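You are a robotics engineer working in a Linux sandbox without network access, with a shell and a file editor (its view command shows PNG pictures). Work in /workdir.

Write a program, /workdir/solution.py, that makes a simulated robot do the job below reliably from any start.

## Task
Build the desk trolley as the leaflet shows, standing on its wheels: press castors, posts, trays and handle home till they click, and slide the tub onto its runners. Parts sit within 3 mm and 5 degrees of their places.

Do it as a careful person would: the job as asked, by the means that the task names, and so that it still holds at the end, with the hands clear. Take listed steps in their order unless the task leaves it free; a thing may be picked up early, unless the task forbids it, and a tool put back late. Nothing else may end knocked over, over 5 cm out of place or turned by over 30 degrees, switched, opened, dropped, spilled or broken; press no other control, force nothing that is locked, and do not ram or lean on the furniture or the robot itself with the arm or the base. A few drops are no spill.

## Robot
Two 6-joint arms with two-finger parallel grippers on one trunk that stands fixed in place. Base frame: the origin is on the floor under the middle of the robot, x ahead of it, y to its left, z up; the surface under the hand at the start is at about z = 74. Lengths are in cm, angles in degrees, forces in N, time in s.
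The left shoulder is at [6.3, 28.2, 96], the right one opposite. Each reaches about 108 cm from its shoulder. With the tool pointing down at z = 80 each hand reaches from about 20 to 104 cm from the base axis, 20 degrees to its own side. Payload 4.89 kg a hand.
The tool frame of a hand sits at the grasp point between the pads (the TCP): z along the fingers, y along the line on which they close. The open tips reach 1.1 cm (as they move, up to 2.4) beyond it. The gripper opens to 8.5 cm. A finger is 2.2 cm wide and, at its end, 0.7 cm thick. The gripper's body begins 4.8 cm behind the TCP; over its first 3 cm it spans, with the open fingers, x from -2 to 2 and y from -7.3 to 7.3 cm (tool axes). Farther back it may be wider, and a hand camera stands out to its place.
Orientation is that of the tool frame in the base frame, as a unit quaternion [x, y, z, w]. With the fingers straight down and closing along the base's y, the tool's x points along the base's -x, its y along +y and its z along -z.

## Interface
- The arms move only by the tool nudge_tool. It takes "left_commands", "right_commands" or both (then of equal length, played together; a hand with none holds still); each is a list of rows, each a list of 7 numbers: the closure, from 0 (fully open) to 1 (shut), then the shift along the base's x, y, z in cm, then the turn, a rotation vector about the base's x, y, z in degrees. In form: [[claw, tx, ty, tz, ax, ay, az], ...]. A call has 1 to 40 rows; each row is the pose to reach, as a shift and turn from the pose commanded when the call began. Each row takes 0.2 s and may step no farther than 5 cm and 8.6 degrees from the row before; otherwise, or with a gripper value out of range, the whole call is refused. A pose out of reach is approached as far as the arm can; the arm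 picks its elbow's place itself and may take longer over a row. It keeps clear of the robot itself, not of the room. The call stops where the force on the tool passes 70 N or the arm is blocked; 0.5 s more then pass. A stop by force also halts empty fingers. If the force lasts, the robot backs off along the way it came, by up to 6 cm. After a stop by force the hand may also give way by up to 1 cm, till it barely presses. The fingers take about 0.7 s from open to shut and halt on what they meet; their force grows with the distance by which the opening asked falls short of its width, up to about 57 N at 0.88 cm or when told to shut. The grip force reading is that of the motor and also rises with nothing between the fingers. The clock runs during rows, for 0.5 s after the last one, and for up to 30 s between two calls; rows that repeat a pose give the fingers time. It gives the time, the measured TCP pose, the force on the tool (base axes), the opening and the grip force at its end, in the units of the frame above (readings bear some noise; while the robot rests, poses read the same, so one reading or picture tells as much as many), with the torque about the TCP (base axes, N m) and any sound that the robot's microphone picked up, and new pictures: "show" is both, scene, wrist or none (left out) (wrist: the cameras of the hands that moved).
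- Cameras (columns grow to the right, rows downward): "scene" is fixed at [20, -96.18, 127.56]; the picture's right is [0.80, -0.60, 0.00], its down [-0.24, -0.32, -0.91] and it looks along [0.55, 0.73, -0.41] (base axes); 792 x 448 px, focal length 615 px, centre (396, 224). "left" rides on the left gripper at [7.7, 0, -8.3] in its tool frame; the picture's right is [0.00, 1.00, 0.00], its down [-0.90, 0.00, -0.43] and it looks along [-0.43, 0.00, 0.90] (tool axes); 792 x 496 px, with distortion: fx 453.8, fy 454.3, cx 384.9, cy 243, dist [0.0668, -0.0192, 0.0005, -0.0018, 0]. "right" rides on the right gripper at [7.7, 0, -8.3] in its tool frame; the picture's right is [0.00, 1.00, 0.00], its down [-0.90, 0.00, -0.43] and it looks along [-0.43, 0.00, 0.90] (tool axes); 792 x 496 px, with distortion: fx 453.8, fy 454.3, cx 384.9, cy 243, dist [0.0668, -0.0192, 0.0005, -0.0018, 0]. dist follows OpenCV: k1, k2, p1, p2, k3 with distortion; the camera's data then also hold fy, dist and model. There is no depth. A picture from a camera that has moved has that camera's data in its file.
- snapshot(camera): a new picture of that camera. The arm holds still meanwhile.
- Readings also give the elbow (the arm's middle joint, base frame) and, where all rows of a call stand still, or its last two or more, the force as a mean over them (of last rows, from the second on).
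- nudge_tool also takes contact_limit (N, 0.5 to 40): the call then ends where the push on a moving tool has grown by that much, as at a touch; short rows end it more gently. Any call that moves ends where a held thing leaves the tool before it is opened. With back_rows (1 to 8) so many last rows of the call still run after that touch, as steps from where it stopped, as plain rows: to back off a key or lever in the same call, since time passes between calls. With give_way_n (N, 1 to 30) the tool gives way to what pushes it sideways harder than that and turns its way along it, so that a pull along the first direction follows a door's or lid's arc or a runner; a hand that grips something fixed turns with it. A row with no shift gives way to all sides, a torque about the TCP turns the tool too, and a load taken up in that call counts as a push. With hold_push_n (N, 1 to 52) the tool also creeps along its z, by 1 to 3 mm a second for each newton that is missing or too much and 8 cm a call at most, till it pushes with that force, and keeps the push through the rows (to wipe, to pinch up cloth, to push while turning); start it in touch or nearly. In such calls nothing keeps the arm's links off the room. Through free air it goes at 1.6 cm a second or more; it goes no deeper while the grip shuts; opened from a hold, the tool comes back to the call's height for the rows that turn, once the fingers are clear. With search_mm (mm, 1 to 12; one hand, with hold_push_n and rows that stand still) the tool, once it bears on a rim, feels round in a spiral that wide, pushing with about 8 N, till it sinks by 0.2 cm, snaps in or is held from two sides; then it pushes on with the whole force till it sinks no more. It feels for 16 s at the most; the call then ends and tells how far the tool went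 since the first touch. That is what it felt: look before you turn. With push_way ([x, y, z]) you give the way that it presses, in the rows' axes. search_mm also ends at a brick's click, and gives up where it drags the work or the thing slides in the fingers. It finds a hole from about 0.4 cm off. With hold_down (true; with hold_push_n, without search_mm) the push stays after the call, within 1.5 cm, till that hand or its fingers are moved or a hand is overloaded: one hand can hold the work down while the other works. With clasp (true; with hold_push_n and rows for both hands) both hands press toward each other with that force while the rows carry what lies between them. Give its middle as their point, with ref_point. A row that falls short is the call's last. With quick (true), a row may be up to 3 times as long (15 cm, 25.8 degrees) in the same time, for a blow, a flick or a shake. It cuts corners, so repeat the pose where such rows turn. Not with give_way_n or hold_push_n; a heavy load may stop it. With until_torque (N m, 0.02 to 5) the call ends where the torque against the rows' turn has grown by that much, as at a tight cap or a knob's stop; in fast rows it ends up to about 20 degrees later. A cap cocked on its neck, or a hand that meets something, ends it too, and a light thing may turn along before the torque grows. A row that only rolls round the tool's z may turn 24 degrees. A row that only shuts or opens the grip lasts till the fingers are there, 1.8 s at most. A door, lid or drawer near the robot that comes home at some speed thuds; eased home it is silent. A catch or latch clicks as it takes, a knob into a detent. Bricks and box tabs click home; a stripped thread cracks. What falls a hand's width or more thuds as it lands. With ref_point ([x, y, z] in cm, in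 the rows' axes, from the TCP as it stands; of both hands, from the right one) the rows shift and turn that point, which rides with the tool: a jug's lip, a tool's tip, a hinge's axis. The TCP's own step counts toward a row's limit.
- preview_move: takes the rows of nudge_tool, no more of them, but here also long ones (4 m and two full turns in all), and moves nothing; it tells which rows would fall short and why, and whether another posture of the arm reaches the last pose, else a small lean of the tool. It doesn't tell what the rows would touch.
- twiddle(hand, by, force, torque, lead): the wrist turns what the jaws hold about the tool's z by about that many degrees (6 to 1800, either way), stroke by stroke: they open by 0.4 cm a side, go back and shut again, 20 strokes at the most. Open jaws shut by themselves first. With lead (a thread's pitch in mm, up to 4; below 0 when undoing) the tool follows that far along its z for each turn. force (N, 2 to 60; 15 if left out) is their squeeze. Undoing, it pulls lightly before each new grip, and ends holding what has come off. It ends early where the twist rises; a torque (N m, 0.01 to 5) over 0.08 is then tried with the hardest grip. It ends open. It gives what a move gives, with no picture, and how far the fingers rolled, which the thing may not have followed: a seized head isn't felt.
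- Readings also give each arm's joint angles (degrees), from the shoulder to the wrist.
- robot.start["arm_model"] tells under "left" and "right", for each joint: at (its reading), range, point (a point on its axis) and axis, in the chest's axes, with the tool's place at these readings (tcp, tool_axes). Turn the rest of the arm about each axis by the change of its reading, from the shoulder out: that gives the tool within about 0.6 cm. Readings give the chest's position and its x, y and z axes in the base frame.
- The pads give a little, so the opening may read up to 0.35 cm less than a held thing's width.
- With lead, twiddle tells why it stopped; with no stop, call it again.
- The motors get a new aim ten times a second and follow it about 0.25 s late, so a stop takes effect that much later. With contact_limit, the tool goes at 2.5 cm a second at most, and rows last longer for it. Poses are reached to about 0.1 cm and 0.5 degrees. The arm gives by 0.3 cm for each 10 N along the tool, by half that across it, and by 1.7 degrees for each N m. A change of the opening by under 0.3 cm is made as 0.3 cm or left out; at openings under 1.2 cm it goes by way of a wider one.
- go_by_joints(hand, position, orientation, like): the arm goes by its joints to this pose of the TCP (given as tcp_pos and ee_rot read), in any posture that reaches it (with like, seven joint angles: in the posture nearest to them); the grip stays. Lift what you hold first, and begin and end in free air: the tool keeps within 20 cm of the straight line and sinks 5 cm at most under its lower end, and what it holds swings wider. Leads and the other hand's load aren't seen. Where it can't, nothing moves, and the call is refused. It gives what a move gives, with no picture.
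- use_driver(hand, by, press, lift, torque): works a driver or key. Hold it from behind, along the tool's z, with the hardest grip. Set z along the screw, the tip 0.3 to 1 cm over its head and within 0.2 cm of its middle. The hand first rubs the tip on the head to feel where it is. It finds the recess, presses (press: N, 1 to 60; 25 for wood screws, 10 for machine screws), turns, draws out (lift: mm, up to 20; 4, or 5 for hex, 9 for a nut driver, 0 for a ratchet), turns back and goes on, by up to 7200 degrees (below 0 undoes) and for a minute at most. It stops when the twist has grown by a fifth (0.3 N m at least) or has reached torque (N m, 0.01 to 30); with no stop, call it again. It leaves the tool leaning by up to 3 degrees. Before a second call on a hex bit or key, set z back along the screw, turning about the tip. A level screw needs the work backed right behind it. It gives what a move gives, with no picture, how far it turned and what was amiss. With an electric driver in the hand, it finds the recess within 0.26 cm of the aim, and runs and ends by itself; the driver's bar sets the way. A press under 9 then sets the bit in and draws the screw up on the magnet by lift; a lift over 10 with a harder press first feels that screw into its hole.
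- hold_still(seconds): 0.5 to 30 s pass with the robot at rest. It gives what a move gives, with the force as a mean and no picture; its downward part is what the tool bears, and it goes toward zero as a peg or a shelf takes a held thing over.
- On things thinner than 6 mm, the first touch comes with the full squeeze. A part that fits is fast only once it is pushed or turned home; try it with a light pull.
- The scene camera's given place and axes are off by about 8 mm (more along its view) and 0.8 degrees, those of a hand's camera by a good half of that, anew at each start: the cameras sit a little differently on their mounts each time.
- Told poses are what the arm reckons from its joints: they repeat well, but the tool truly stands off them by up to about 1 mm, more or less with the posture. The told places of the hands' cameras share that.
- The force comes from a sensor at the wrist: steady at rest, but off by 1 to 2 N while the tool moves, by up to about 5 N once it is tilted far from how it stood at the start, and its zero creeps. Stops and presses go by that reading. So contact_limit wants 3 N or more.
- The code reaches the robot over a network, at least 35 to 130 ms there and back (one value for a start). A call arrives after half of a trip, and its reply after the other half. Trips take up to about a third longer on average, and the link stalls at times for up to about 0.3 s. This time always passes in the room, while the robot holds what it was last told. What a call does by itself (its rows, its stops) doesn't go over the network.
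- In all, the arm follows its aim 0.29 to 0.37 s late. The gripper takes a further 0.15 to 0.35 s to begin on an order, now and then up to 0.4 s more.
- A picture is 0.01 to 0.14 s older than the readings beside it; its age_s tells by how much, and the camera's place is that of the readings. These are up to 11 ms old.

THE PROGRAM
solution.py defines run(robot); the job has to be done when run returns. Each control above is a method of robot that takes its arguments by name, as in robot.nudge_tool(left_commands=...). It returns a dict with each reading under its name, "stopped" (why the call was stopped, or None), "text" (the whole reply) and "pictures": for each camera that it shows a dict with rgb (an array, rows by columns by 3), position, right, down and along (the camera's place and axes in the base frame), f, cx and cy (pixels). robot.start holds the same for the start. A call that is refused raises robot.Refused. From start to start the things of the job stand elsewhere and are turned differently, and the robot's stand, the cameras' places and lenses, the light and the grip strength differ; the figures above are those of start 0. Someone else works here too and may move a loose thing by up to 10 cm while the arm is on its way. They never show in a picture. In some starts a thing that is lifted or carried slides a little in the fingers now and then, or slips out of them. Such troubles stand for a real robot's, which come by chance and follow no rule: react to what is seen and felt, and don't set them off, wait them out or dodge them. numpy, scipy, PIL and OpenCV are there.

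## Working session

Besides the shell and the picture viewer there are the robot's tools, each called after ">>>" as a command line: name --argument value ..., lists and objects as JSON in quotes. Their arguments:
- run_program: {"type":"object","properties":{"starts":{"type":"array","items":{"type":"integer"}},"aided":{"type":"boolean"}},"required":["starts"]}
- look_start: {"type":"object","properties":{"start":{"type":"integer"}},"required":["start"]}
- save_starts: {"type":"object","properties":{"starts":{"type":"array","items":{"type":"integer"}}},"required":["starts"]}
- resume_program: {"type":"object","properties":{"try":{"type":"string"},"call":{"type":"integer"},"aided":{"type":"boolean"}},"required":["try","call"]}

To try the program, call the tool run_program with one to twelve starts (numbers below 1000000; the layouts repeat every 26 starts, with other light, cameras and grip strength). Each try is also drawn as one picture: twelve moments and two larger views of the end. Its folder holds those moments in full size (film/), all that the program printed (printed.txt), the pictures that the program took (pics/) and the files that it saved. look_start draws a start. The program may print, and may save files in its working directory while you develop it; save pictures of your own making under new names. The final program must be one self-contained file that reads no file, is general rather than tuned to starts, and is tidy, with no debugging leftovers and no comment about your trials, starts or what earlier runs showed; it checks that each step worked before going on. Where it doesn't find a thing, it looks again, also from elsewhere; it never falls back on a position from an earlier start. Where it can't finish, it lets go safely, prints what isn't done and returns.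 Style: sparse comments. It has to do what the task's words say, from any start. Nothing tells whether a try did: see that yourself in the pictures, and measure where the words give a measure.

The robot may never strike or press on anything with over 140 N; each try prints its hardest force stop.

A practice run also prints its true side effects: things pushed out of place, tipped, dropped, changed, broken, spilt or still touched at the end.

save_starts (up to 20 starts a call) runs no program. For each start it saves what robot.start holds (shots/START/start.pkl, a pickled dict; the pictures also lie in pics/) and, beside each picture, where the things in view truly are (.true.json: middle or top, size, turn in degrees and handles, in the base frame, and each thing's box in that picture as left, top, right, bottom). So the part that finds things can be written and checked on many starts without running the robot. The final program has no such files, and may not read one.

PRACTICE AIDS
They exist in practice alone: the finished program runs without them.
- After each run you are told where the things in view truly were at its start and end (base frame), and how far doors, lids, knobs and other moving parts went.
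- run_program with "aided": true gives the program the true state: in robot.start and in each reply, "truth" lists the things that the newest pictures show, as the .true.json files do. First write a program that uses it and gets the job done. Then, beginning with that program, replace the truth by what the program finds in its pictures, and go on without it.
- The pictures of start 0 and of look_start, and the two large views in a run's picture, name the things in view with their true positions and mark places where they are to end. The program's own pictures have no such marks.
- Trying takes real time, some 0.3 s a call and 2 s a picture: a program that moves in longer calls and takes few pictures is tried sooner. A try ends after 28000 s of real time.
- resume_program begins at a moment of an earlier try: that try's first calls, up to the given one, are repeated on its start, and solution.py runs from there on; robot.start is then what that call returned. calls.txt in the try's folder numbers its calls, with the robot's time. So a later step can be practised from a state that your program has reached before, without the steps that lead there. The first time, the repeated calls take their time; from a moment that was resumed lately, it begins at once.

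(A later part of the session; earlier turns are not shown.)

>>> run_program --starts '[470,478,479,480,481,482,483,489,491,493,496,502]'

```text
start 470: the program ran to its end; ended at 2040 s after 1126 calls; force stops 0; side effects: none; picture: runs/104_start470/film.png
truly, at the start (base frame, cm): desk trolley base middle [86.5, -21.5, 75.3], turned -90.0 degrees; small hanging tub middle [73.9, -60.9, 75.8], turned 111.0 degrees; small castor middle [85.5, -45.8, 74.7], turned 86.0 degrees; small castor middle [72.9, -15.9, 74.7], turned -122.0 degrees; small castor middle [68.6, -31.7, 74.7], turned 49.0 degrees; short post middle [70.9, 20.6, 79.5], turned -95.0 degrees; short post middle [70.4, 15.6, 79.5], turned -95.0 degrees; short post middle [70.0, 10.7, 79.5], turned -95.0 degrees; short post middle [69.5, 5.7, 79.5], turned -95.0 degrees; desk trolley shelf middle [93.0, 21.5, 75.3], turned -101.0 degrees; desk trolley top middle [95.1, -52.9, 75.8], turned 90.0 degrees; small push handle middle [79.9, -4.2, 76.0], turned 110.0 degrees; short post middle [76.2, 20.1, 79.5], turned -95.0 degrees; short post middle [75.8, 15.2, 79.5], turned -95.0 degrees; short post middle [75.4, 10.2, 79.5], turned -95.0 degrees; short post middle [74.9, 5.2, 79.5], turned -95.0 degrees
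truly, at the end (base frame, cm): desk trolley base middle [84.7, -20.8, 80.4], turned 93.0 degrees; small hanging tub middle [84.7, -20.8, 97.0], turned 93.0 degrees; small castor middle [78.6, -11.9, 78.2], turned 145.0 degrees; short post middle [78.6, -11.9, 95.5], turned 74.0 degrees; short post middle [79.5, -30.2, 95.5], turned -151.0 degrees; short post middle [78.6, -11.9, 85.4], turned 103.0 degrees; short post middle [79.5, -30.2, 85.4], turned 102.0 degrees; desk trolley shelf middle [84.7, -20.8, 90.5], turned -87.0 degrees; desk trolley top middle [84.7, -20.8, 100.1], turned -87.0 degrees; small push handle middle [85.3, -31.2, 104.4], turned -87.0 degrees; short post middle [90.9, -29.7, 95.5], turned 81.0 degrees; short post middle [90.0, -11.3, 85.4], turned 2.0 degrees; short post middle [90.9, -29.7, 85.4], turned -169.0 degrees; castor block middle [74.5, -42.0, 74.8], turned -90.0 degrees
truly, parts that move: small castor hood turns from 0 (shut) to 360 (open) degrees: 110.4 at the start, -156.6 to 110.4 on the way, -9.9 at the end
there is no room for the fingers at the castor
there is no room for the fingers at the castor
there is no room for the fingers at the castor
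The trolley is built.

start 478: the program ran to its end; ended at 1867 s after 1030 calls; force stops 0; side effects: none; picture: runs/104_start478/film.png
truly, at the start (base frame, cm): desk trolley base middle [86.5, -6.5, 75.3], turned -90.0 degrees; small hanging tub middle [81.7, -48.5, 75.8], turned -90.0 degrees; small castor middle [99.3, -28.8, 74.7], turned 152.0 degrees; small castor middle [87.4, -25.9, 74.7], turned -66.0 degrees; small castor middle [69.5, -3.3, 74.7], turned -34.0 degrees; small castor middle [90.9, -21.0, 74.6], turned 65.0 degrees; short post middle [71.1, 39.0, 79.5], turned -98.0 degrees; short post middle [70.3, 34.0, 79.5], turned -98.0 degrees; short post middle [69.6, 29.1, 79.5], turned -98.0 degrees; short post middle [68.9, 24.1, 79.5], turned -98.0 degrees; desk trolley shelf middle [101.3, 36.0, 75.3], turned -42.0 degrees; desk trolley top middle [107.9, -40.6, 75.8], turned -175.0 degrees; small push handle middle [87.7, 10.2, 78.3], turned -106.0 degrees; short post middle [76.4, 38.2, 79.5], turned -98.0 degrees; short post middle [75.7, 33.2, 79.5], turned -98.0 degrees; short post middle [75.0, 28.3, 79.5], turned -98.0 degrees
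truly, at the end (base frame, cm): desk trolley base middle [83.4, -6.6, 80.4], turned 91.0 degrees; small hanging tub middle [83.4, -6.6, 97.0], turned -89.0 degrees; small castor middle [77.6, 2.5, 78.2], turned 141.0 degrees; small castor middle [77.9, -15.9, 78.2], turned -135.0 degrees; short post middle [77.6, 2.5, 95.5], turned 6.0 degrees; short post middle [89.3, -15.7, 95.5], turned -37.0 degrees; short post middle [77.6, 2.5, 85.4], turned -158.0 degrees; short post middle [77.9, -15.9, 85.4], turned -69.0 degrees; desk trolley shelf middle [83.4, -6.6, 90.5], turned -89.0 degrees; desk trolley top middle [83.4, -6.6, 100.1], turned -89.0 degrees; small push handle middle [83.6, -17.0, 104.4], turned -89.0 degrees; short post middle [77.9, -15.9, 95.5], turned 66.0 degrees; short post middle [89.0, 2.7, 85.4], turned -83.0 degrees; short post middle [89.3, -15.7, 85.4], turned -84.0 degrees; post block middle [72.6, 31.1, 74.9], turned -98.0 degrees; castor block middle [74.5, -27.0, 74.8], turned -90.0 degrees
the castor doesn't go into its place
the fingers missed the shelf
The trolley is built.

start 479: the program ran to its end; ended at 1632 s after 895 calls; force stops 0; side effects: none; picture: runs/104_start479/film.png
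truly, at the start (base frame, cm): desk trolley base middle [86.5, -6.5, 75.3], turned -90.0 degrees; small hanging tub middle [81.3, -46.9, 75.8], turned -81.0 degrees; small castor middle [73.0, -16.8, 74.7], turned 162.0 degrees; small castor middle [75.6, -6.2, 74.7], turned -92.0 degrees; small castor middle [76.4, -2.2, 74.7], turned -150.0 degrees; short post middle [73.6, 38.6, 79.5], turned -89.0 degrees; short post middle [73.8, 33.6, 79.5], turned -89.0 degrees; short post middle [73.9, 28.6, 79.5], turned -89.0 degrees; short post middle [74.0, 23.6, 79.5], turned -89.0 degrees; desk trolley shelf middle [97.1, 28.4, 75.3], turned -102.0 degrees; desk trolley top middle [105.2, -42.0, 75.8], turned -150.0 degrees; small push handle middle [67.7, 5.1, 75.4], turned -130.0 degrees; short post middle [79.0, 38.7, 79.5], turned -89.0 degrees; short post middle [79.2, 33.7, 79.5], turned -89.0 degrees; short post middle [79.3, 28.7, 79.5], turned -89.0 degrees; short post middle [79.4, 23.7, 79.5], turned -89.0 degrees
truly, at the end (base frame, cm): desk trolley base middle [84.3, -6.2, 80.4], turned 91.0 degrees; small hanging tub middle [84.2, -6.2, 97.0], turned 91.0 degrees; small castor middle [78.5, 2.9, 78.2], turned 141.0 degrees; small castor middle [78.8, -15.5, 78.2], turned -136.0 degrees; short post middle [78.5, 2.9, 95.5], turned -11.0 degrees; short post middle [90.2, -15.3, 95.5], turned -43.0 degrees; short post middle [78.5, 2.9, 85.4], turned -145.0 degrees; short post middle [90.2, -15.3, 85.4], turned 4.0 degrees; desk trolley shelf middle [84.3, -6.2, 90.5], turned -89.0 degrees; desk trolley top middle [84.3, -6.2, 100.1], turned -89.0 degrees; small push handle middle [84.5, -16.6, 104.4], turned -89.0 degrees; short post middle [78.8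, -15.5, 95.5], turned 60.0 degrees; short post middle [78.8, -15.5, 85.4], turned 77.0 degrees; post block middle [76.5, 31.2, 74.9], turned -89.0 degrees
truly, parts that move: small castor hood turns from 0 (shut) to 360 (open) degrees: 17.3 at the start, 17.3 to 17.3 on the way, 17.3 at the end; small castor hood turns from 0 (shut) to 360 (open) degrees: 100.7 at the start, 100.7 to 100.7 on the way, 100.7 at the end; small castor hood turns from 0 (shut) to 360 (open) degrees: 100.7 at the start, -128 to 100.7 on the way, -4.7 at the end; small castor wheel turns from 0 (shut) to 360 (open) degrees: 33.6 at the start, 13.2 to 85.4 on the way, 66.7 at the end; small castor hood turns from 0 (shut) to 360 (open) degrees: 15.2 at the start, 15.2 to 15.2 on the way, 15.2 at the end; small castor hood turns from 0 (shut) to 360 (open) degrees: 98.3 at the start, 98.3 to 98.3 on the way, 98.3 at the end; small castor hood turns from 0 (shut) to 360 (open) degrees: 98.2 at the start, 98.2 to 98.2 on the way, 98.2 at the end; small castor hood turns from 0 (shut) to 360 (open) degrees: 4.9 at the start, 4.9 to 4.9 on the way, 4.9 at the end
The trolley is built.

start 480: the program ran to its end; ended at 1492 s after 787 calls; force stops 0; side effects: none; picture: runs/104_start480/film.png
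truly, at the start (base frame, cm): desk trolley base middle [81.5, -6.5, 75.3], turned -90.0 degrees; small hanging tub middle [74.6, -45.2, 75.8], turned -126.0 degrees; small castor middle [64.9, -16.2, 74.7], turned -66.0 degrees; small castor middle [84.0, -25.5, 74.7], turned 87.0 degrees; small castor middle [69.1, -12.3, 74.7], turned -101.0 degrees; small castor middle [69.3, 0.0, 74.7], turned 154.0 degrees; short post middle [71.5, 32.9, 79.5], turned -86.0 degrees; short post middle [71.8, 27.9, 79.5], turned -86.0 degrees; short post middle [72.1, 22.9, 79.5], turned -86.0 degrees; short post middle [72.5, 17.9, 79.5], turned -86.0 degrees; desk trolley shelf middle [90.1, 19.1, 75.3], turned -86.0 degrees; desk trolley top middle [97.8, -36.0, 75.8], turned 77.0 degrees; small push handle middle [70.9, 8.8, 78.3], turned -89.0 degrees; short post middle [76.9, 33.2, 79.5], turned -86.0 degrees; short post middle [77.2, 28.2, 79.5], turned -86.0 degrees; short post middle [77.5, 23.2, 79.5], turned -86.0 degrees
truly, at the end (base frame, cm): desk trolley base middle [78.6, -6.2, 80.4], turned 91.0 degrees; small hanging tub middle [78.6, -6.2, 97.0], turned 91.0 degrees; small castor middle [73.0, -15.5, 78.2], turned -134.0 degrees; small castor middle [72.8, 2.9, 78.2], turned 136.0 degrees; small castor middle [84.4, -15.4, 78.2], turned -41.0 degrees; short post middle [72.8, 2.9, 95.5], turned 124.0 degrees; short post middle [84.4, -15.4, 95.5], turned 126.0 degrees; short post middle [72.8, 2.9, 85.4], turned -119.0 degrees; short post middle [73.0, -15.5, 85.4], turned -86.0 degrees; desk trolley shelf middle [78.6, -6.2, 90.5], turned -89.0 degrees; desk trolley top middle [78.6, -6.2, 100.1], turned -89.0 degrees; small push handle middle [78.8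, -16.6, 104.4], turned -89.0 degrees; short post middle [84.2, 3.1, 95.5], turned -57.0 degrees; short post middle [73.0, -15.5, 95.5], turned 18.0 degrees; short post middle [84.2, 3.0, 85.4], turned -85.0 degrees; short post middle [84.4, -15.4, 85.4], turned 169.0 degrees
The trolley is built.

start 481: the program ran to its end; ended at 1585 s after 851 calls; force stops 0; side effects: none; picture: runs/104_start481/film.png
truly, at the start (base frame, cm): desk trolley base middle [86.5, -16.5, 75.3], turned -90.0 degrees; small hanging tub middle [73.9, -53.4, 75.8], turned -91.0 degrees; small castor middle [83.6, -32.2, 74.7], turned -125.0 degrees; small castor middle [69.0, -22.9, 74.7], turned -106.0 degrees; small castor middle [72.1, -63.1, 74.7], turned -174.0 degrees; small castor middle [87.7, -31.6, 74.7], turned 74.0 degrees; short post middle [75.3, 24.0, 79.5], turned -103.0 degrees; short post middle [74.2, 19.2, 79.5], turned -103.0 degrees; short post middle [73.1, 14.3, 79.5], turned -103.0 degrees; short post middle [72.0, 9.4, 79.5], turned -103.0 degrees; desk trolley shelf middle [93.2, 19.5, 75.3], turned 93.0 degrees; desk trolley top middle [94.4, -55.3, 75.8], turned 88.0 degrees; small push handle middle [82.3, -0.9, 78.3], turned -89.0 degrees; short post middle [80.5, 22.8, 79.5], turned -103.0 degrees; short post middle [79.4, 18.0, 79.5], turned -103.0 degrees; short post middle [78.3, 13.1, 79.5], turned -103.0 degrees
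truly, at the end (base frame, cm): desk trolley base middle [84.2, -16.2, 80.4], turned 89.0 degrees; small hanging tub middle [84.3, -16.3, 97.0], turned -91.0 degrees; small castor middle [78.7, -6.9, 78.2], turned 140.0 degrees; short post middle [78.3, -25.3, 95.5], turned 15.0 degrees; short post middle [78.7, -6.9, 85.4], turned -120.0 degrees; short post middle [78.3, -25.3, 85.4], turned 15.0 degrees; desk trolley shelf middle [84.2, -16.2, 90.5], turned 89.0 degrees; desk trolley top middle [84.2, -16.2, 100.1], turned -91.0 degrees; small push handle middle [84.0, -26.7, 104.4], turned -91.0 degrees; short post middle [78.7, -6.9, 95.5], turned 78.0 degrees; short post middle [89.7, -25.6, 95.5], turned -178.0 degrees; short post middle [89.7, -25.6, 85.4], turned -43.0 degrees; castor block middle [74.5, -37.0, 74.8], turned -90.0 degrees
truly, parts that move: small castor hood turns from 0 (shut) to 360 (open) degrees: 0 at the start, -136.8 to 100 on the way, 79.1 at the end; small castor wheel turns from 0 (shut) to 360 (open) degrees: 3.5 at the start, -1 to 68 on the way, 27.6 at the end; small castor hood turns from 0 (shut) to 360 (open) degrees: 24 at the start, 24 to 24 on the way, 24 at the end; small castor hood turns from 0 (shut) to 360 (open) degrees: 98.6 at the start, 98.6 to 98.6 on the way, 98.6 at the end; small castor hood turns from 0 (shut) to 360 (open) degrees: -113.1 at the start, -113.1 to -113.1 on the way, -113.1 at the end; small castor hood turns from 0 (shut) to 360 (open) degrees: 97.7 at the start, 95.7 to 97.7 on the way, 95.7 at the end; small castor hood turns from 0 (shut) to 360 (open) degrees: 3.9 at the start, 3.9 to 3.9 on the way, 3.9 at the end; small castor hood turns from 0 (shut) to 360 (open) degrees: -3.3 at the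 start, -3.3 to -3.3 on the way, -3.3 at the end
the fingers missed the castor
The trolley is built.

start 482: the program ran to its end; ended at 1668 s after 905 calls; force stops 0; side effects: none; picture: runs/104_start482/film.png
truly, at the start (base frame, cm): desk trolley base middle [86.5, -16.5, 75.3], turned -90.0 degrees; small hanging tub middle [87.2, -61.3, 75.8], turned -91.0 degrees; small castor middle [76.2, -23.2, 74.6], turned 9.0 degrees; small castor middle [72.9, -16.9, 74.7], turned -61.0 degrees; small castor middle [71.3, -8.1, 74.7], turned -116.0 degrees; small castor middle [74.5, -47.2, 74.6], turned 99.0 degrees; short post middle [70.8, 25.9, 79.5], turned -91.0 degrees; short post middle [70.8, 20.9, 79.5], turned -91.0 degrees; short post middle [70.7, 15.9, 79.5], turned -91.0 degrees; short post middle [70.6, 10.9, 79.5], turned -91.0 degrees; desk trolley shelf middle [101.6, 19.3, 75.3], turned -37.0 degrees; desk trolley top middle [93.7, -39.9, 75.8], turned 96.0 degrees; small push handle middle [100.7, -15.9, 75.7], turned 3.0 degrees; short post middle [76.2, 25.9, 79.5], turned -91.0 degrees; short post middle [76.2, 20.9, 79.5], turned -91.0 degrees; short post middle [76.1, 15.9, 79.5], turned -91.0 degrees
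truly, at the end (base frame, cm): desk trolley base middle [84.3, -14.2, 80.4], turned 91.0 degrees; small hanging tub middle [84.3, -14.3, 97.0], turned 91.0 degrees; small castor middle [78.4, -5.1, 78.2], turned 136.0 degrees; short post middle [78.4, -5.1, 95.5], turned 14.0 degrees; short post middle [78.8, -23.5, 95.5], turned -148.0 degrees; short post middle [78.4, -5.1, 85.4], turned -166.0 degrees; short post middle [78.8, -23.5, 85.4], turned 119.0 degrees; desk trolley shelf middle [84.3, -14.2, 90.5], turned -89.0 degrees; desk trolley top middle [84.3, -14.2, 100.1], turned 91.0 degrees; small push handle middle [84.1, -3.8, 104.4], turned 91.0 degrees; short post middle [90.2, -23.3, 95.5], turned -14.0 degrees; short post middle [90.2, -23.3, 85.4], turned -122.0 degrees; castor block middle [74.5, -37.0, 74.8], turned -90.0 degrees
truly, parts that move: small castor wheel turns from 0 (shut) to 360 (open) degrees: 2 at the start, -13.2 to 71.7 on the way, 58.2 at the end; small castor hood turns from 0 (shut) to 360 (open) degrees: 0.1 at the start, -150.6 to 93 on the way, -2.9 at the end; small castor hood turns from 0 (shut) to 360 (open) degrees: -126 at the start, -126 to -126 on the way, -126 at the end; small castor hood turns from 0 (shut) to 360 (open) degrees: 92.1 at the start, 92.1 to 92.1 on the way, 92.1 at the end; small castor hood turns from 0 (shut) to 360 (open) degrees: -129.6 at the start, -132 to -129.6 on the way, -132 at the end; small castor hood turns from 0 (shut) to 360 (open) degrees: 91.3 at the start, 86.9 to 91.3 on the way, 87.4 at the end; small castor hood turns from 0 (shut) to 360 (open) degrees: -129.1 at the start, -132.9 to -129.1 on the way, -132.9 at the end; small castor hood turns from 0 (shut) to 360 (open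) degrees: 79.9 at the start, 79.9 to 79.9 on the way, 79.9 at the end
the castor slipped out of the fingers
The trolley is built.

start 483: the program ran to its end; ended at 1679 s after 914 calls; force stops 0; side effects: none; picture: runs/104_start483/film.png
truly, at the start (base frame, cm): desk trolley base middle [81.5, -11.5, 75.3], turned -90.0 degrees; small hanging tub middle [70.2, -52.6, 75.8], turned -83.0 degrees; small castor middle [93.1, -15.8, 74.7], turned -114.0 degrees; small castor middle [91.1, -25.5, 74.7], turned 54.0 degrees; small castor middle [65.5, -9.8, 74.7], turned 95.0 degrees; small castor middle [69.1, -21.6, 74.6], turned -69.0 degrees; short post middle [66.1, 33.6, 79.5], turned -78.0 degrees; short post middle [67.2, 28.7, 79.5], turned -78.0 degrees; short post middle [68.2, 23.8, 79.5], turned -78.0 degrees; short post middle [69.3, 18.9, 79.5], turned -78.0 degrees; desk trolley shelf middle [96.5, 29.2, 75.3], turned 53.0 degrees; desk trolley top middle [91.8, -49.9, 75.8], turned -16.0 degrees; small push handle middle [63.8, 5.1, 75.7], turned -163.0 degrees; short post middle [71.4, 34.7, 79.5], turned -78.0 degrees; short post middle [72.4, 29.8, 79.5], turned -78.0 degrees; short post middle [73.5, 24.9, 79.5], turned -78.0 degrees
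truly, at the end (base frame, cm): desk trolley base middle [79.4, -11.1, 80.4], turned 91.0 degrees; small hanging tub middle [79.3, -11.0, 97.0], turned -88.0 degrees; small castor middle [73.9, -20.4, 78.2], turned -126.0 degrees; small castor middle [73.4, -2.0, 78.2], turned 135.0 degrees; short post middle [73.5, -2.0, 95.5], turned -154.0 degrees; short post middle [85.3, -20.1, 95.5], turned -151.0 degrees; short post middle [73.4, -2.0, 85.4], turned -134.0 degrees; short post middle [73.9, -20.4, 85.4], turned -124.0 degrees; desk trolley shelf middle [79.4, -11.1, 90.5], turned 91.0 degrees; desk trolley top middle [79.4, -11.1, 100.1], turned -89.0 degrees; small push handle middle [79.6, -21.5, 104.4], turned -89.0 degrees; short post middle [84.8, -1.7, 95.5], turned -64.0 degrees; short post middle [73.9, -20.4, 95.5], turned -105.0 degrees; short post middle [84.8, -1.7, 85.4], turned -74.0 degrees; short post middle [85.3, -20.1, 85.4], turned -153.0 degrees; castor block middle [69.5, -32.0, 74.8], turned -90.0 degrees
truly, parts that move: small castor hood turns from 0 (shut) to 360 (open) degrees: 95 at the start, -69.5 to 104.5 on the way, -1.3 at the end; small castor wheel turns from 0 (shut) to 360 (open) degrees: 18.3 at the start, 18.3 to 18.3 on the way, 18.3 at the end
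the fingers missed the top
The trolley is built.

start 489: the program ran to its end; ended at 1542 s after 850 calls; force stops 0; side effects: none; picture: runs/104_start489/film.png
truly, at the start (base frame, cm): desk trolley base middle [86.5, -21.5, 75.3], turned -90.0 degrees; small hanging tub middle [78.6, -57.2, 75.8], turned 92.0 degrees; small castor middle [84.0, -43.9, 74.7], turned 122.0 degrees; small castor middle [97.5, -13.9, 74.7], turned -35.0 degrees; small castor middle [88.1, -39.6, 74.7], turned -134.0 degrees; small castor middle [68.7, -20.1, 74.7], turned 91.0 degrees; short post middle [74.6, 20.9, 79.5], turned -95.0 degrees; short post middle [74.2, 15.9, 79.5], turned -95.0 degrees; short post middle [73.8, 11.0, 79.5], turned -95.0 degrees; short post middle [73.3, 6.0, 79.5], turned -95.0 degrees; desk trolley shelf middle [91.6, 15.0, 75.3], turned -92.0 degrees; desk trolley top middle [101.5, -51.2, 75.8], turned -64.0 degrees; small push handle middle [86.5, -5.7, 75.9], turned 96.0 degrees; short post middle [80.0, 20.5, 79.5], turned -95.0 degrees; short post middle [79.6, 15.5, 79.5], turned -95.0 degrees; short post middle [79.1, 10.5, 79.5], turned -95.0 degrees
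truly, at the end (base frame, cm): desk trolley base middle [83.7, -21.2, 80.4], turned 89.0 degrees; small hanging tub middle [83.7, -21.2, 97.0], turned 89.0 degrees; small castor middle [78.3, -11.8, 78.2], turned 135.0 degrees; short post middle [78.3, -11.8, 95.5], turned -5.0 degrees; short post middle [77.8, -30.2, 95.5], turned 22.0 degrees; short post middle [78.3, -11.8, 85.4], turned 40.0 degrees; short post middle [77.8, -30.2, 85.4], turned -144.0 degrees; desk trolley shelf middle [83.7, -21.2, 90.5], turned -91.0 degrees; desk trolley top middle [83.7, -21.2, 100.1], turned -91.0 degrees; small push handle middle [83.5, -31.6, 104.4], turned -91.0 degrees; short post middle [89.2, -30.5, 95.5], turned 174.0 degrees; short post middle [89.2, -30.5, 85.4], turned -36.0 degrees; castor block middle [74.5, -42.0, 74.8], turned -90.0 degrees; small castor hood middle [77.7, -30.9, 76.2], turned to -30.9 degrees (shut 0.0, open 360.0)
truly, parts that move: small castor wheel turns from 0 (shut) to 360 (open) degrees: 3.8 at the start, 3.8 to 3.8 on the way, 3.8 at the end; small castor hood turns from 0 (shut) to 360 (open) degrees: -42.5 at the start, -122.5 to -1.2 on the way, -30.9 at the end
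The trolley is built.

start 491: the program ran to its end; ended at 1617 s after 873 calls; force stops 0; side effects: none; picture: runs/104_start491/film.png
truly, at the start (base frame, cm): desk trolley base middle [86.5, -21.5, 75.3], turned -90.0 degrees; small hanging tub middle [88.9, -67.5, 75.8], turned -9.0 degrees; small castor middle [89.3, -37.2, 74.7], turned -61.0 degrees; small castor middle [71.0, -22.7, 74.7], turned 36.0 degrees; small castor middle [98.1, -36.1, 74.7], turned -30.0 degrees; short post middle [76.6, 17.6, 79.5], turned -88.0 degrees; short post middle [76.8, 12.6, 79.5], turned -88.0 degrees; short post middle [76.9, 7.6, 79.5], turned -88.0 degrees; short post middle [77.0, 2.6, 79.5], turned -88.0 degrees; desk trolley shelf middle [98.5, 17.3, 75.3], turned 77.0 degrees; desk trolley top middle [109.0, -49.5, 75.8], turned -89.0 degrees; small push handle middle [100.8, -15.7, 75.7], turned -151.0 degrees; short post middle [82.0, 17.8, 79.5], turned -88.0 degrees; short post middle [82.2, 12.8, 79.5], turned -88.0 degrees; short post middle [82.3, 7.8, 79.5], turned -88.0 degrees; short post middle [82.4, 2.8, 79.5], turned -88.0 degrees
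truly, at the end (base frame, cm): desk trolley base middle [83.8, -21.1, 80.4], turned 92.0 degrees; small hanging tub middle [83.8, -21.0, 97.0], turned 92.0 degrees; small castor middle [77.8, -12.1, 78.2], turned 142.0 degrees; small castor middle [78.4, -30.5, 78.2], turned -140.0 degrees; short post middle [77.8, -12.1, 95.5], turned 34.0 degrees; short post middle [78.5, -30.5, 95.5], turned 61.0 degrees; short post middle [77.8, -12.1, 85.4], turned -176.0 degrees; short post middle [78.4, -30.5, 85.4], turned 78.0 degrees; desk trolley shelf middle [83.8, -21.1, 90.5], turned 92.0 degrees; desk trolley top middle [83.8, -21.1, 100.1], turned -88.0 degrees; small push handle middle [84.2, -31.5, 104.4], turned -88.0 degrees; short post middle [89.8, -30.1, 85.4], turned 75.0 degrees; castor block middle [74.5, -42.0, 74.8], turned -90.0 degrees
truly, parts that move: small castor wheel turns from 0 (shut) to 360 (open) degrees: -0.2 at the start, -4.6 to 115.8 on the way, -1.4 at the end; small castor hood turns from 0 (shut) to 360 (open) degrees: 92.5 at the start, -135.2 to 96 on the way, 81.9 at the end; small castor hood turns from 0 (shut) to 360 (open) degrees: 97.3 at the start, 97.3 to 97.3 on the way, 97.3 at the end; small castor hood turns from 0 (shut) to 360 (open) degrees: 18.2 at the start, 18.2 to 18.2 on the way, 18.2 at the end; small castor hood turns from 0 (shut) to 360 (open) degrees: -101.5 at the start, -101.5 to -101.5 on the way, -101.5 at the end; small castor hood turns from 0 (shut) to 360 (open) degrees: 98 at the start, 96.7 to 98 on the way, 96.7 at the end; small castor hood turns from 0 (shut) to 360 (open) degrees: -104.5 at the start, -105.3 to -104.5 on the way, -105.3 at the end; small castor hood turns from 0 (shut) to 360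 (open) degrees: 92.8 at the start, 90.6 to 93 on the way, 93 at the end
The trolley is built.

start 493: the program ran to its end; ended at 1608 s after 919 calls; force stops 0; side effects: none; picture: runs/104_start493/film.png
truly, at the start (base frame, cm): desk trolley base middle [86.5, -16.5, 75.3], turned -90.0 degrees; small hanging tub middle [76.7, -53.6, 75.8], turned 10.0 degrees; small castor middle [71.2, -20.8, 74.7], turned -144.0 degrees; small castor middle [98.4, -11.3, 74.7], turned -15.0 degrees; small castor middle [67.3, -24.7, 74.7], turned 133.0 degrees; small castor middle [96.8, -31.2, 74.7], turned -28.0 degrees; short post middle [76.3, 29.3, 79.5], turned -100.0 degrees; short post middle [75.5, 24.4, 79.5], turned -100.0 degrees; short post middle [74.6, 19.4, 79.5], turned -100.0 degrees; short post middle [73.8, 14.5, 79.5], turned -100.0 degrees; desk trolley shelf middle [98.9, 17.8, 75.3], turned -177.0 degrees; desk trolley top middle [100.5, -53.6, 75.8], turned -50.0 degrees; small push handle middle [72.4, -7.9, 75.7], turned 45.0 degrees; short post middle [81.6, 28.4, 79.5], turned -100.0 degrees; short post middle [80.8, 23.5, 79.5], turned -100.0 degrees; short post middle [80.0, 18.5, 79.5], turned -100.0 degrees
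truly, at the end (base frame, cm): desk trolley base middle [84.0, -15.1, 80.4], turned 92.0 degrees; small hanging tub middle [83.9, -15.0, 97.0], turned 91.0 degrees; small castor middle [78.0, -6.0, 78.2], turned 136.0 degrees; short post middle [78.0, -6.0, 95.5], turned -52.0 degrees; short post middle [89.9, -24.1, 95.5], turned -111.0 degrees; short post middle [78.0, -6.0, 85.4], turned -98.0 degrees; short post middle [78.5, -24.4, 85.4], turned 129.0 degrees; desk trolley shelf middle [84.0, -15.1, 90.5], turned 91.0 degrees; desk trolley top middle [84.0, -15.1, 100.1], turned -89.0 degrees; small push handle middle [84.2, -25.5, 104.4], turned -89.0 degrees; short post middle [78.5, -24.4, 95.5], turned 98.0 degrees; short post middle [89.9, -24.1, 85.4], turned 68.0 degrees; castor block middle [74.5, -37.0, 74.8], turned -90.0 degrees
the fingers missed the castor
The trolley is built.

start 496: the program ran to its end; ended at 1612 s after 842 calls; force stops 0; side effects: none; picture: runs/104_start496/film.png
truly, at the start (base frame, cm): desk trolley base middle [86.5, -21.5, 75.3], turned -90.0 degrees; small hanging tub middle [73.9, -60.9, 75.8], turned 111.0 degrees; small castor middle [85.5, -45.8, 74.7], turned 86.0 degrees; small castor middle [72.9, -15.9, 74.7], turned -122.0 degrees; small castor middle [68.6, -31.7, 74.7], turned 49.0 degrees; short post middle [70.9, 20.6, 79.5], turned -95.0 degrees; short post middle [70.4, 15.6, 79.5], turned -95.0 degrees; short post middle [70.0, 10.7, 79.5], turned -95.0 degrees; short post middle [69.5, 5.7, 79.5], turned -95.0 degrees; desk trolley shelf middle [93.0, 21.5, 75.3], turned -101.0 degrees; desk trolley top middle [95.1, -52.9, 75.8], turned 90.0 degrees; small push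 handle middle [79.9, -4.2, 76.0], turned 110.0 degrees; short post middle [76.2, 20.1, 79.5], turned -95.0 degrees; short post middle [75.8, 15.2, 79.5], turned -95.0 degrees; short post middle [75.4, 10.2, 79.5], turned -95.0 degrees; short post middle [74.9, 5.2, 79.5], turned -95.0 degrees
truly, at the end (base frame, cm): desk trolley base middle [83.8, -21.8, 80.4], turned 90.0 degrees; small hanging tub middle [83.8, -21.7, 97.0], turned -90.0 degrees; small castor middle [78.2, -31.0, 78.2], turned -136.0 degrees; small castor middle [78.1, -12.6, 78.2], turned 131.0 degrees; short post middle [78.1, -12.6, 95.5], turned -21.0 degrees; short post middle [78.2, -31.0, 95.5], turned 147.0 degrees; short post middle [78.1, -12.6, 85.4], turned -64.0 degrees; short post middle [78.2, -31.0, 85.4], turned 130.0 degrees; desk trolley shelf middle [83.8, -21.8, 90.5], turned -89.0 degrees; desk trolley top middle [83.8, -21.8, 100.1], turned -89.0 degrees; small push handle middle [84.0, -32.2, 104.4], turned -89.0 degrees; short post middle [89.6, -30.9, 95.5], turned 173.0 degrees; short post middle [89.6, -30.9, 85.4], turned 13.0 degrees; castor block middle [74.5, -42.0, 74.8], turned -90.0 degrees
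truly, parts that move: small castor wheel turns from 0 (shut) to 360 (open) degrees: 48.5 at the start, 20.3 to 48.5 on the way, 21.8 at the end; small castor hood turns from 0 (shut) to 360 (open) degrees: 101.4 at the start, -132.4 to 113.6 on the way, -34.9 at the end
there is no room for the fingers at the castor
The trolley is built.

start 502: the program ran to its end; ended at 1644 s after 910 calls; force stops 0; side effects: none; picture: runs/104_start502/film.png
truly, at the start (base frame, cm): desk trolley base middle [86.5, -21.5, 75.3], turned -90.0 degrees; small hanging tub middle [77.9, -65.5, 75.8], turned 176.0 degrees; small castor middle [89.5, -37.1, 74.7], turned -84.0 degrees; small castor middle [67.9, -28.6, 74.7], turned -6.0 degrees; small castor middle [83.2, -34.7, 74.7], turned 160.0 degrees; small castor middle [76.2, -55.3, 74.7], turned -146.0 degrees; short post middle [70.1, 17.5, 79.5], turned -92.0 degrees; short post middle [69.9, 12.5, 79.5], turned -92.0 degrees; short post middle [69.8, 7.5, 79.5], turned -92.0 degrees; short post middle [69.6, 2.5, 79.5], turned -92.0 degrees; desk trolley shelf middle [97.9, 17.9, 75.3], turned 7.0 degrees; desk trolley top middle [101.6, -54.4, 75.8], turned -14.0 degrees; small push handle middle [78.1, -6.0, 78.3], turned -89.0 degrees; short post middle [75.5, 17.3, 79.5], turned -92.0 degrees; short post middle [75.3, 12.3, 79.5], turned -92.0 degrees; short post middle [75.1, 7.3, 79.5], turned -92.0 degrees
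truly, at the end (base frame, cm): desk trolley base middle [84.1, -21.5, 80.4], turned 91.0 degrees; small hanging tub middle [84.0, -21.6, 97.0], turned 91.0 degrees; small castor middle [78.3, -12.4, 78.2], turned 131.0 degrees; small castor middle [78.5, -30.8, 78.2], turned -131.0 degrees; short post middle [78.3, -12.4, 95.5], turned 57.0 degrees; short post middle [78.5, -30.8, 95.5], turned 44.0 degrees; short post middle [78.3, -12.4, 85.4], turned 103.0 degrees; short post middle [78.5, -30.8, 85.4], turned 179.0 degrees; desk trolley shelf middle [84.1, -21.5, 90.5], turned -89.0 degrees; desk trolley top middle [84.1, -21.5, 100.1], turned -89.0 degrees; small push handle middle [84.2, -32.0, 104.4], turned -89.0 degrees; short post middle [89.9, -30.7, 95.5], turned 73.0 degrees; short post middle [89.9, -30.7, 85.4], turned -151.0 degrees; castor block middle [74.5, -42.0, 74.8], turned -90.0 degrees
truly, parts that move: small castor hood turns from 0 (shut) to 360 (open) degrees: 104.1 at the start, -133.9 to 113.8 on the way, -28.1 at the end; small castor wheel turns from 0 (shut) to 360 (open) degrees: 19.8 at the start, 19.8 to 19.8 on the way, 19.8 at the end
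the tub is not where it was
The trolley is built.
```

```bash
cd /workdir; for d in runs/104_*; do echo $d snaps $(grep -c 'heard.*snap' $d/log.txt) leans $(grep 'leaning_posts' $d/log.txt | sed -E 's/.*\] ([0-9]) base.*/\1/' | tr '\n' ' ') postholds $(grep -c 'approach.*base.*w2.0 o3.6 c1.50' $d/log.txt); grep -E '!!|held th|travel|TEXT|thud' $d/log.txt | cut -c1-170; done
```

```text
runs/104_start470 snaps 15 leans 1 1 1 0 postholds 3
[149 p41 61s] !! approach there is no room for the fingers at the castor pics [40] scores [0.75]
[185 p57 83s] !! approach there is no room for the fingers at the castor pics [56] scores [0.75]
[220 p73 105s] !! approach there is no room for the fingers at the castor pics [72] scores [0.76]
runs/104_start478 snaps 15 leans 0 0 0 postholds 0
[293 p63 86s] !! insert the castor doesn't go into its place pics [61, 62] scores [0.77, 0.68]
[567 p110 121s] !! close the fingers missed the shelf pics [109] scores [0.83]
runs/104_start479 snaps 15 leans 0 1 0 postholds 0
runs/104_start480 snaps 15 leans 0 0 postholds 0
runs/104_start481 snaps 15 leans 0 0 postholds 0
[112 p35 49s] !! close the fingers missed the castor pics [34] scores [0.77]
runs/104_start482 snaps 15 leans 0 0 postholds 0
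[217 p52 80s]    travel right (77.55 -26.56 81.64 y103.2 t149.1) -> (81.70 -5.09 85.29 y-135.2 t145.3) [2.56 3.  ] other (92.38 9.73 89.96 y90.5 t125.5)
[217 p52 80s] !! insert the castor slipped out of the fingers pics [51] scores [0.85]
[422 p87 108s]    TEXT left hand : row 19 (row 19: the arm would meet the robot's body; short by 3.2 cm and 2.0 degrees) [30.47, 41.85, 100.47] [-37.8, -51.4, 0.0, 140.7,
[423 p87 108s]    TEXT left hand : row 1 (row 1: the arm would meet the robot's body; short by 1.5 cm and 0.0 degrees) [30.31, 41.88, 102.27] [-38.0, -51.5, 0.0, 138.1, 9
[424 p87 108s]    TEXT left hand : row 1 (row 1: the arm would meet the robot's body; short by 3.8 cm and 1.0 degrees) [30.17, 41.83, 102.34] [-38.1, -51.8, 0.0, 138.0, 9
[425 p87 108s]    TEXT left hand : row 1 (row 1: the arm would meet the robot's body; short by 3.9 cm and 0.0 degrees) [30.21, 41.93, 102.36] [-38.3, -51.7, 0.0, 138.0, 9
runs/104_start483 snaps 15 leans 0 1 0 0 postholds 0
[195 p48 74s]    STOP row 2 (right hand): the held th [78.56, -13.2, 79.73] [-0.5, 0.1, 0.0]
[650 p107 117s] !! close the fingers missed the top pics [106] scores [0.79]
runs/104_start489 snaps 15 leans 0 0 postholds 0
runs/104_start491 snaps 15 leans 0 0 postholds 0
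runs/104_start493 snaps 15 leans 0 0 postholds 0
[183 p47 68s] !! close the fingers missed the castor pics [46] scores [0.76]
[289 p70 89s]    STOP row 2 (right hand): the held th [67.82, -16.51, 79.8] [-0.2, 0.1, 0.0]
runs/104_start496 snaps 15 leans 0 0 postholds 0
[144 p41 61s] !! approach there is no room for the fingers at the castor pics [40] scores [0.76]
runs/104_start502 snaps 15 leans 1 0 0 postholds 1
[222 p51 71s]    STOP row 2 (right hand): the held th [93.63, -21.47, 79.88] [0.3, -0.7, -0.6]
[793 p130 131s] !! approach the tub is not where it was pics [129] scores [0.03]
```

```bash
cd /workdir && grep -n "== step" runs/104_start470/log.txt | head -12; sed -n '/== step 2 /,/== step 3 /p' runs/104_start470/log.txt | cut -c1-260; sed -n '/== step 10 /,/== step 11 /p' runs/104_start470/log.txt | cut -c1-220; sed -n '/== step 10 /,/measure/p' runs/104_start502/log.txt | cut -c1-220
```

```text
2:[53 p25 42s] == step 1 wall 274
11:[97 p31 49s] == step 2 wall 350
20:[139 p37 56s] == step 3 wall 417
44:[287 p91 126s] == step 4 wall 738
60:[354 p101 137s] == step 5 wall 837
93:[442 p112 144s] == step 6 wall 963
102:[470 p115 146s] == step 7 wall 997
111:[500 p118 148s] == step 8 wall 1037
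121:[536 p123 151s] == step 9 wall 1082
130:[568 p126 152s] == step 10 wall 1124
171:[744 p157 172s] == step 11 wall 1394
180:[775 p160 174s] == step 12 wall 1436
[97 p31 49s] == step 2 wall 350
[97 p31 49s] mount_castor [-9.2 -5.7  0. ]
[104 p34 54s]    examine -> castor(68.86 -31.39 74.98 y51.0 t51.5) pics [33, 31, 32] scores [0.67]
[110 p35 54s]    approach -> right castor(68.89 -31.34 74.85 y49.7 t50.8) G(w2.7 o4.2 c-0.00) tool (70.49 -29.47 76.87 y-130.9 t177.5) pics [34] scores [0.74]
[112 p35 54s]    close -> 2.68
[120 p37 56s]    measure -> castor(81.01 -30.56 81.31 y-134.9 t0.2) base(86.57 -21.34 76.68 y90.9 t179.8) hold [ 1.97 -0.06  2.83] swing -27.0 pics [35, 36] scores [0.59, 0.8]
[131 p37 56s]    insert -> [0.02 0.05 0.19] [-0.1  0.2  0.1] tool (80.63 -31.01 81.56 y45.5 t155.1)
[136 p37 56s]    heard: snap
[136 p37 56s]    relax (80.72 -31.05 81.43 y45.6 t155.1) [-6.9 -4.  33.9] True
[139 p37 56s] == step 3 wall 417
[568 p126 152s] == step 10 wall 1124
[568 p126 152s] mount_tray shelf 1
[576 p129 154s]    leaning_posts -> [ 0.05 -0.05  0.  ] [-0.01 -0.02  0.03] [ 0.01 -0.04  0.03] [-0.07 -0.19  0.02] 1 base(84.09 -20.95 79.16 y-88.9 t0.0) pics [126, 127, 128] scores [0.79, 0.79, 0.77, 0.73, 0.76]
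[576 p129 154s] steady left   0.0
[584 p130 155s]    approach -> left base(84.13 -21.15 79.16 y-88.4 t0.1) G(w2.0 o3.6 c1.50) tool (78.17 -29.84 85.11 y120.9 t124.7) pics [129] scores [0.73]
[587 p131 155s]    close -> 1.95
[588 p132 155s]    steady -> base(84.07 -21.06 79.16 y-88.9 t0.0) pics [131] scores [0.69]
[596 p133 156s]    approach -> right base(84.09 -21.01 79.10 y-89.1 t0.1) G(w0.0 o0.0 c0.32) tool (89.23 -11.40 93.44 y136.0 t172.0) pics [132] scores [0.75]
[599 p133 156s]    bear_on -> (89.18 -11.39 92.69 y135.6 t171.9) [0.8 0.7 8.4]
[604 p133 156s]    bear_on -> (89.36 -11.38 92.65 y135.6 t171.7) [-0.9 -1.  23.7]
[604 p133 156s]    relax (89.36 -11.38 92.65 y135.6 t171.7) [-0.9 -1.  23.7] False
[615 p136 157s]    leaning_posts -> [ 0.02 -0.04 -0.03] [-0.03  0.03 -0.03] [-0.06  0.04  0.01] [-0.16 -0.14 -0.02] 1 base(84.08 -21.02 79.15 y-89.2 t0.0) pics [133, 134, 135] scores [0.83, 0.74, 0.73, 0.75, 0.78]
[615 p136 157s] steady left   0.0
[622 p137 158s]    approach -> left base(84.07 -21.05 79.20 y-89.1 t0.2) G(w2.0 o3.6 c1.50) tool (78.27 -29.51 85.14 y105.5 t125.3) pics [136] scores [0.74]
[625 p138 158s]    close -> 1.95
[626 p139 158s]    steady -> base(84.04 -20.97 79.17 y-89.2 t0.1) pics [138] scores [0.67]
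[633 p140 158s]    approach -> right base(84.04 -20.98 79.11 y-89.0 t0.1) G(w0.0 o0.0 c0.32) tool (89.21 -11.37 93.43 y136.0 t171.9) pics [139] scores [0.78]
[636 p140 158s]    bear_on -> (89.20 -11.34 92.70 y135.9 t172.0) [ 0.1 -0.4  5.6]
[641 p140 158s]    bear_on -> (89.34 -11.44 92.66 y135.8 t171.8) [ 0.1 -0.1 21.8]
[641 p140 158s]    relax (89.34 -11.44 92.66 y135.8 t171.8) [ 0.1 -0.1 21.8] False
[655 p143 160s]    leaning_posts -> [ 0.02 -0.03 -0.03] [-0.03  0.04 -0.02] [-0.08  0.06  0.01] [-0.12 -0.12 -0.02] 1 base(84.09 -21.02 79.18 y-89.3 t0.1) pics [140, 141, 142] scores [0.83, 0.75, 0.75, 0.68, 0.79]
[655 p143 161s] steady left   0.0
[662 p144 161s]    approach -> left base(84.10 -21.08 79.19 y-89.2 t0.2) G(w2.0 o3.6 c1.50) tool (78.31 -29.52 85.08 y105.8 t125.0) pics [143] scores [0.74]
[665 p145 161s]    close -> 1.95
[666 p146 161s]    steady -> base(84.09 -20.98 79.20 y-89.3 t0.1) pics [145] scores [0.66]
[672 p147 162s]    approach -> right base(84.13 -21.05 79.11 y-89.3 t0.1) G(w0.0 o0.0 c0.32) tool (89.33 -11.50 93.42 y135.6 t171.9) pics [146] scores [0.78]
[675 p147 162s]    bear_on -> (89.33 -11.46 92.70 y135.6 t171.8) [0.3 0.1 8.7]
[680 p147 162s]    bear_on -> (89.44 -11.52 92.64 y135.5 t171.7) [-0.4  0.7 23. ]
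[680 p147 162s]    relax (89.44 -11.52 92.64 y135.5 t171.7) [-0.4  0.7 23. ] False
[695 p150 167s]    examine -> shelf(93.07 21.59 74.00 y78.8 t0.1) pics [148, 147, 149] scores [0.86]
[702 p151 167s]    approach -> left shelf(93.04 21.57 74.04 y78.8 t0.2) G(w0.6 o3.0 c0.45) tool (86.82 23.80 77.62 y78.6 t155.2) pics [150] scores [0.75]
[704 p151 167s]    close -> 0.65
[715 p154 170s]    measure -> shelf(84.03 -21.07 92.43 y90.8 t0.5) base(84.16 -21.05 79.15 y-89.5 t0.1) hold [0.61 6.47 3.63]  pics [151, 152, 153] scores [0.67, 0.77]
[720 p154 171s]    dip [-0.06  0.01  0.65] [-0.1  0.   1.4]
[721 p154 171s]    insert -> [-0.08  0.01  0.22] [ 0.5 -0.5  2.7] tool (77.58 -20.15 92.99 y90.5 t155.4)
[721 p154 171s]    relax (77.58 -20.15 92.99 y90.5 t155.4) [ 0.5 -0.5  2.7] False
[728 p156 172s]    lay_in -> (0.02 0.05 0.13 y0.2 t0.2) pics [154, 155] scores [0.68, 0.74]
[728 p156 172s] poke shelf(84.07 -20.98 89.42 y91.1 t0.2) [0.   0.   0.55]
[734 p157 172s]    approach -> right shelf(84.13 -20.96 89.36 y91.1 t0.2) G(w0.0 o0.0 c0.00) tool (84.09 -20.96 93.00 y-88.9 t179.7) pics [156] scores [0.87]
[742 p157 172s]    heard: snap
[742 p157 172s]    relax (84.19 -20.94 91.98 y-88.9 t179.5) [-1.1 -0.5 32.9] True
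[744 p157 172s] == step 11 wall 1394
[447 p77 88s] == step 10 wall 888
[447 p77 88s] mount_tray shelf 1
[454 p80 90s]    leaning_posts -> [-0.02  0.03  0.09] [-0.04 -0.01  0.04] [-0.05  0.01  0.02] [-0.05  0.21  0.03] 1 base(83.67 -21.59 79.14 y-89.0 t0.0) pics [77, 78, 79] scores [0.85, 0.77, 0.77, 0.76, 0.79]
[454 p80 90s] steady left   0.0
[460 p81 91s]    approach -> left base(83.95 -21.62 79.10 y-89.4 t0.1) G(w2.0 o3.6 c1.50) tool (77.29 -12.52 85.03 y-179.2 t125.1) pics [80] scores [0.71]
[463 p82 91s]    close -> 1.95
[464 p83 91s]    steady -> base(83.64 -21.64 79.16 y-88.8 t0.0) pics [82] scores [0.78]
[471 p84 91s]    approach -> right base(83.72 -21.64 79.15 y-89.0 t0.3) G(w0.0 o0.0 c0.32) tool (89.33 -12.68 93.46 y-118.8 t171.9) pics [83] scores [0.8]
[474 p84 91s]    bear_on -> (89.32 -12.69 92.70 y-118.8 t171.9) [0.5 0.1 6.2]
[480 p84 92s]    bear_on -> (89.17 -12.68 92.65 y-118.9 t171.7) [-2.1 -0.9 23.9]
[480 p84 92s]    relax (89.17 -12.68 92.65 y-118.9 t171.7) [-2.1 -0.9 23.9] False
[490 p87 93s]    leaning_posts -> [-0.05  0.03  0.07] [-0.02  0.02 -0.01] [ 0.01  0.01 -0.01] [-0.02 -0.    0.  ] 0 base(83.73 -21.67 79.10 y-88.9 t0.0) pics [84, 85, 86] scores [0.86, 0.77, 0.8, 0.78, 0.83]
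[499 p88 93s]    approach -> left shelf(97.84 17.84 74.07 y7.1 t0.4) G(w0.6 o3.0 c0.45) tool (97.61 11.24 77.78 y-172.9 t155.3) pics [87] scores [0.81]
[501 p88 93s]    close -> 0.65
[512 p91 98s]    measure -> shelf(83.69 -21.62 92.41 y-88.6 t0.7) base(83.73 -21.62 79.11 y-88.6 t0.1) hold [0.56 6.54 3.85]  pics [88, 89, 90] scores [0.68, 0.77]
```

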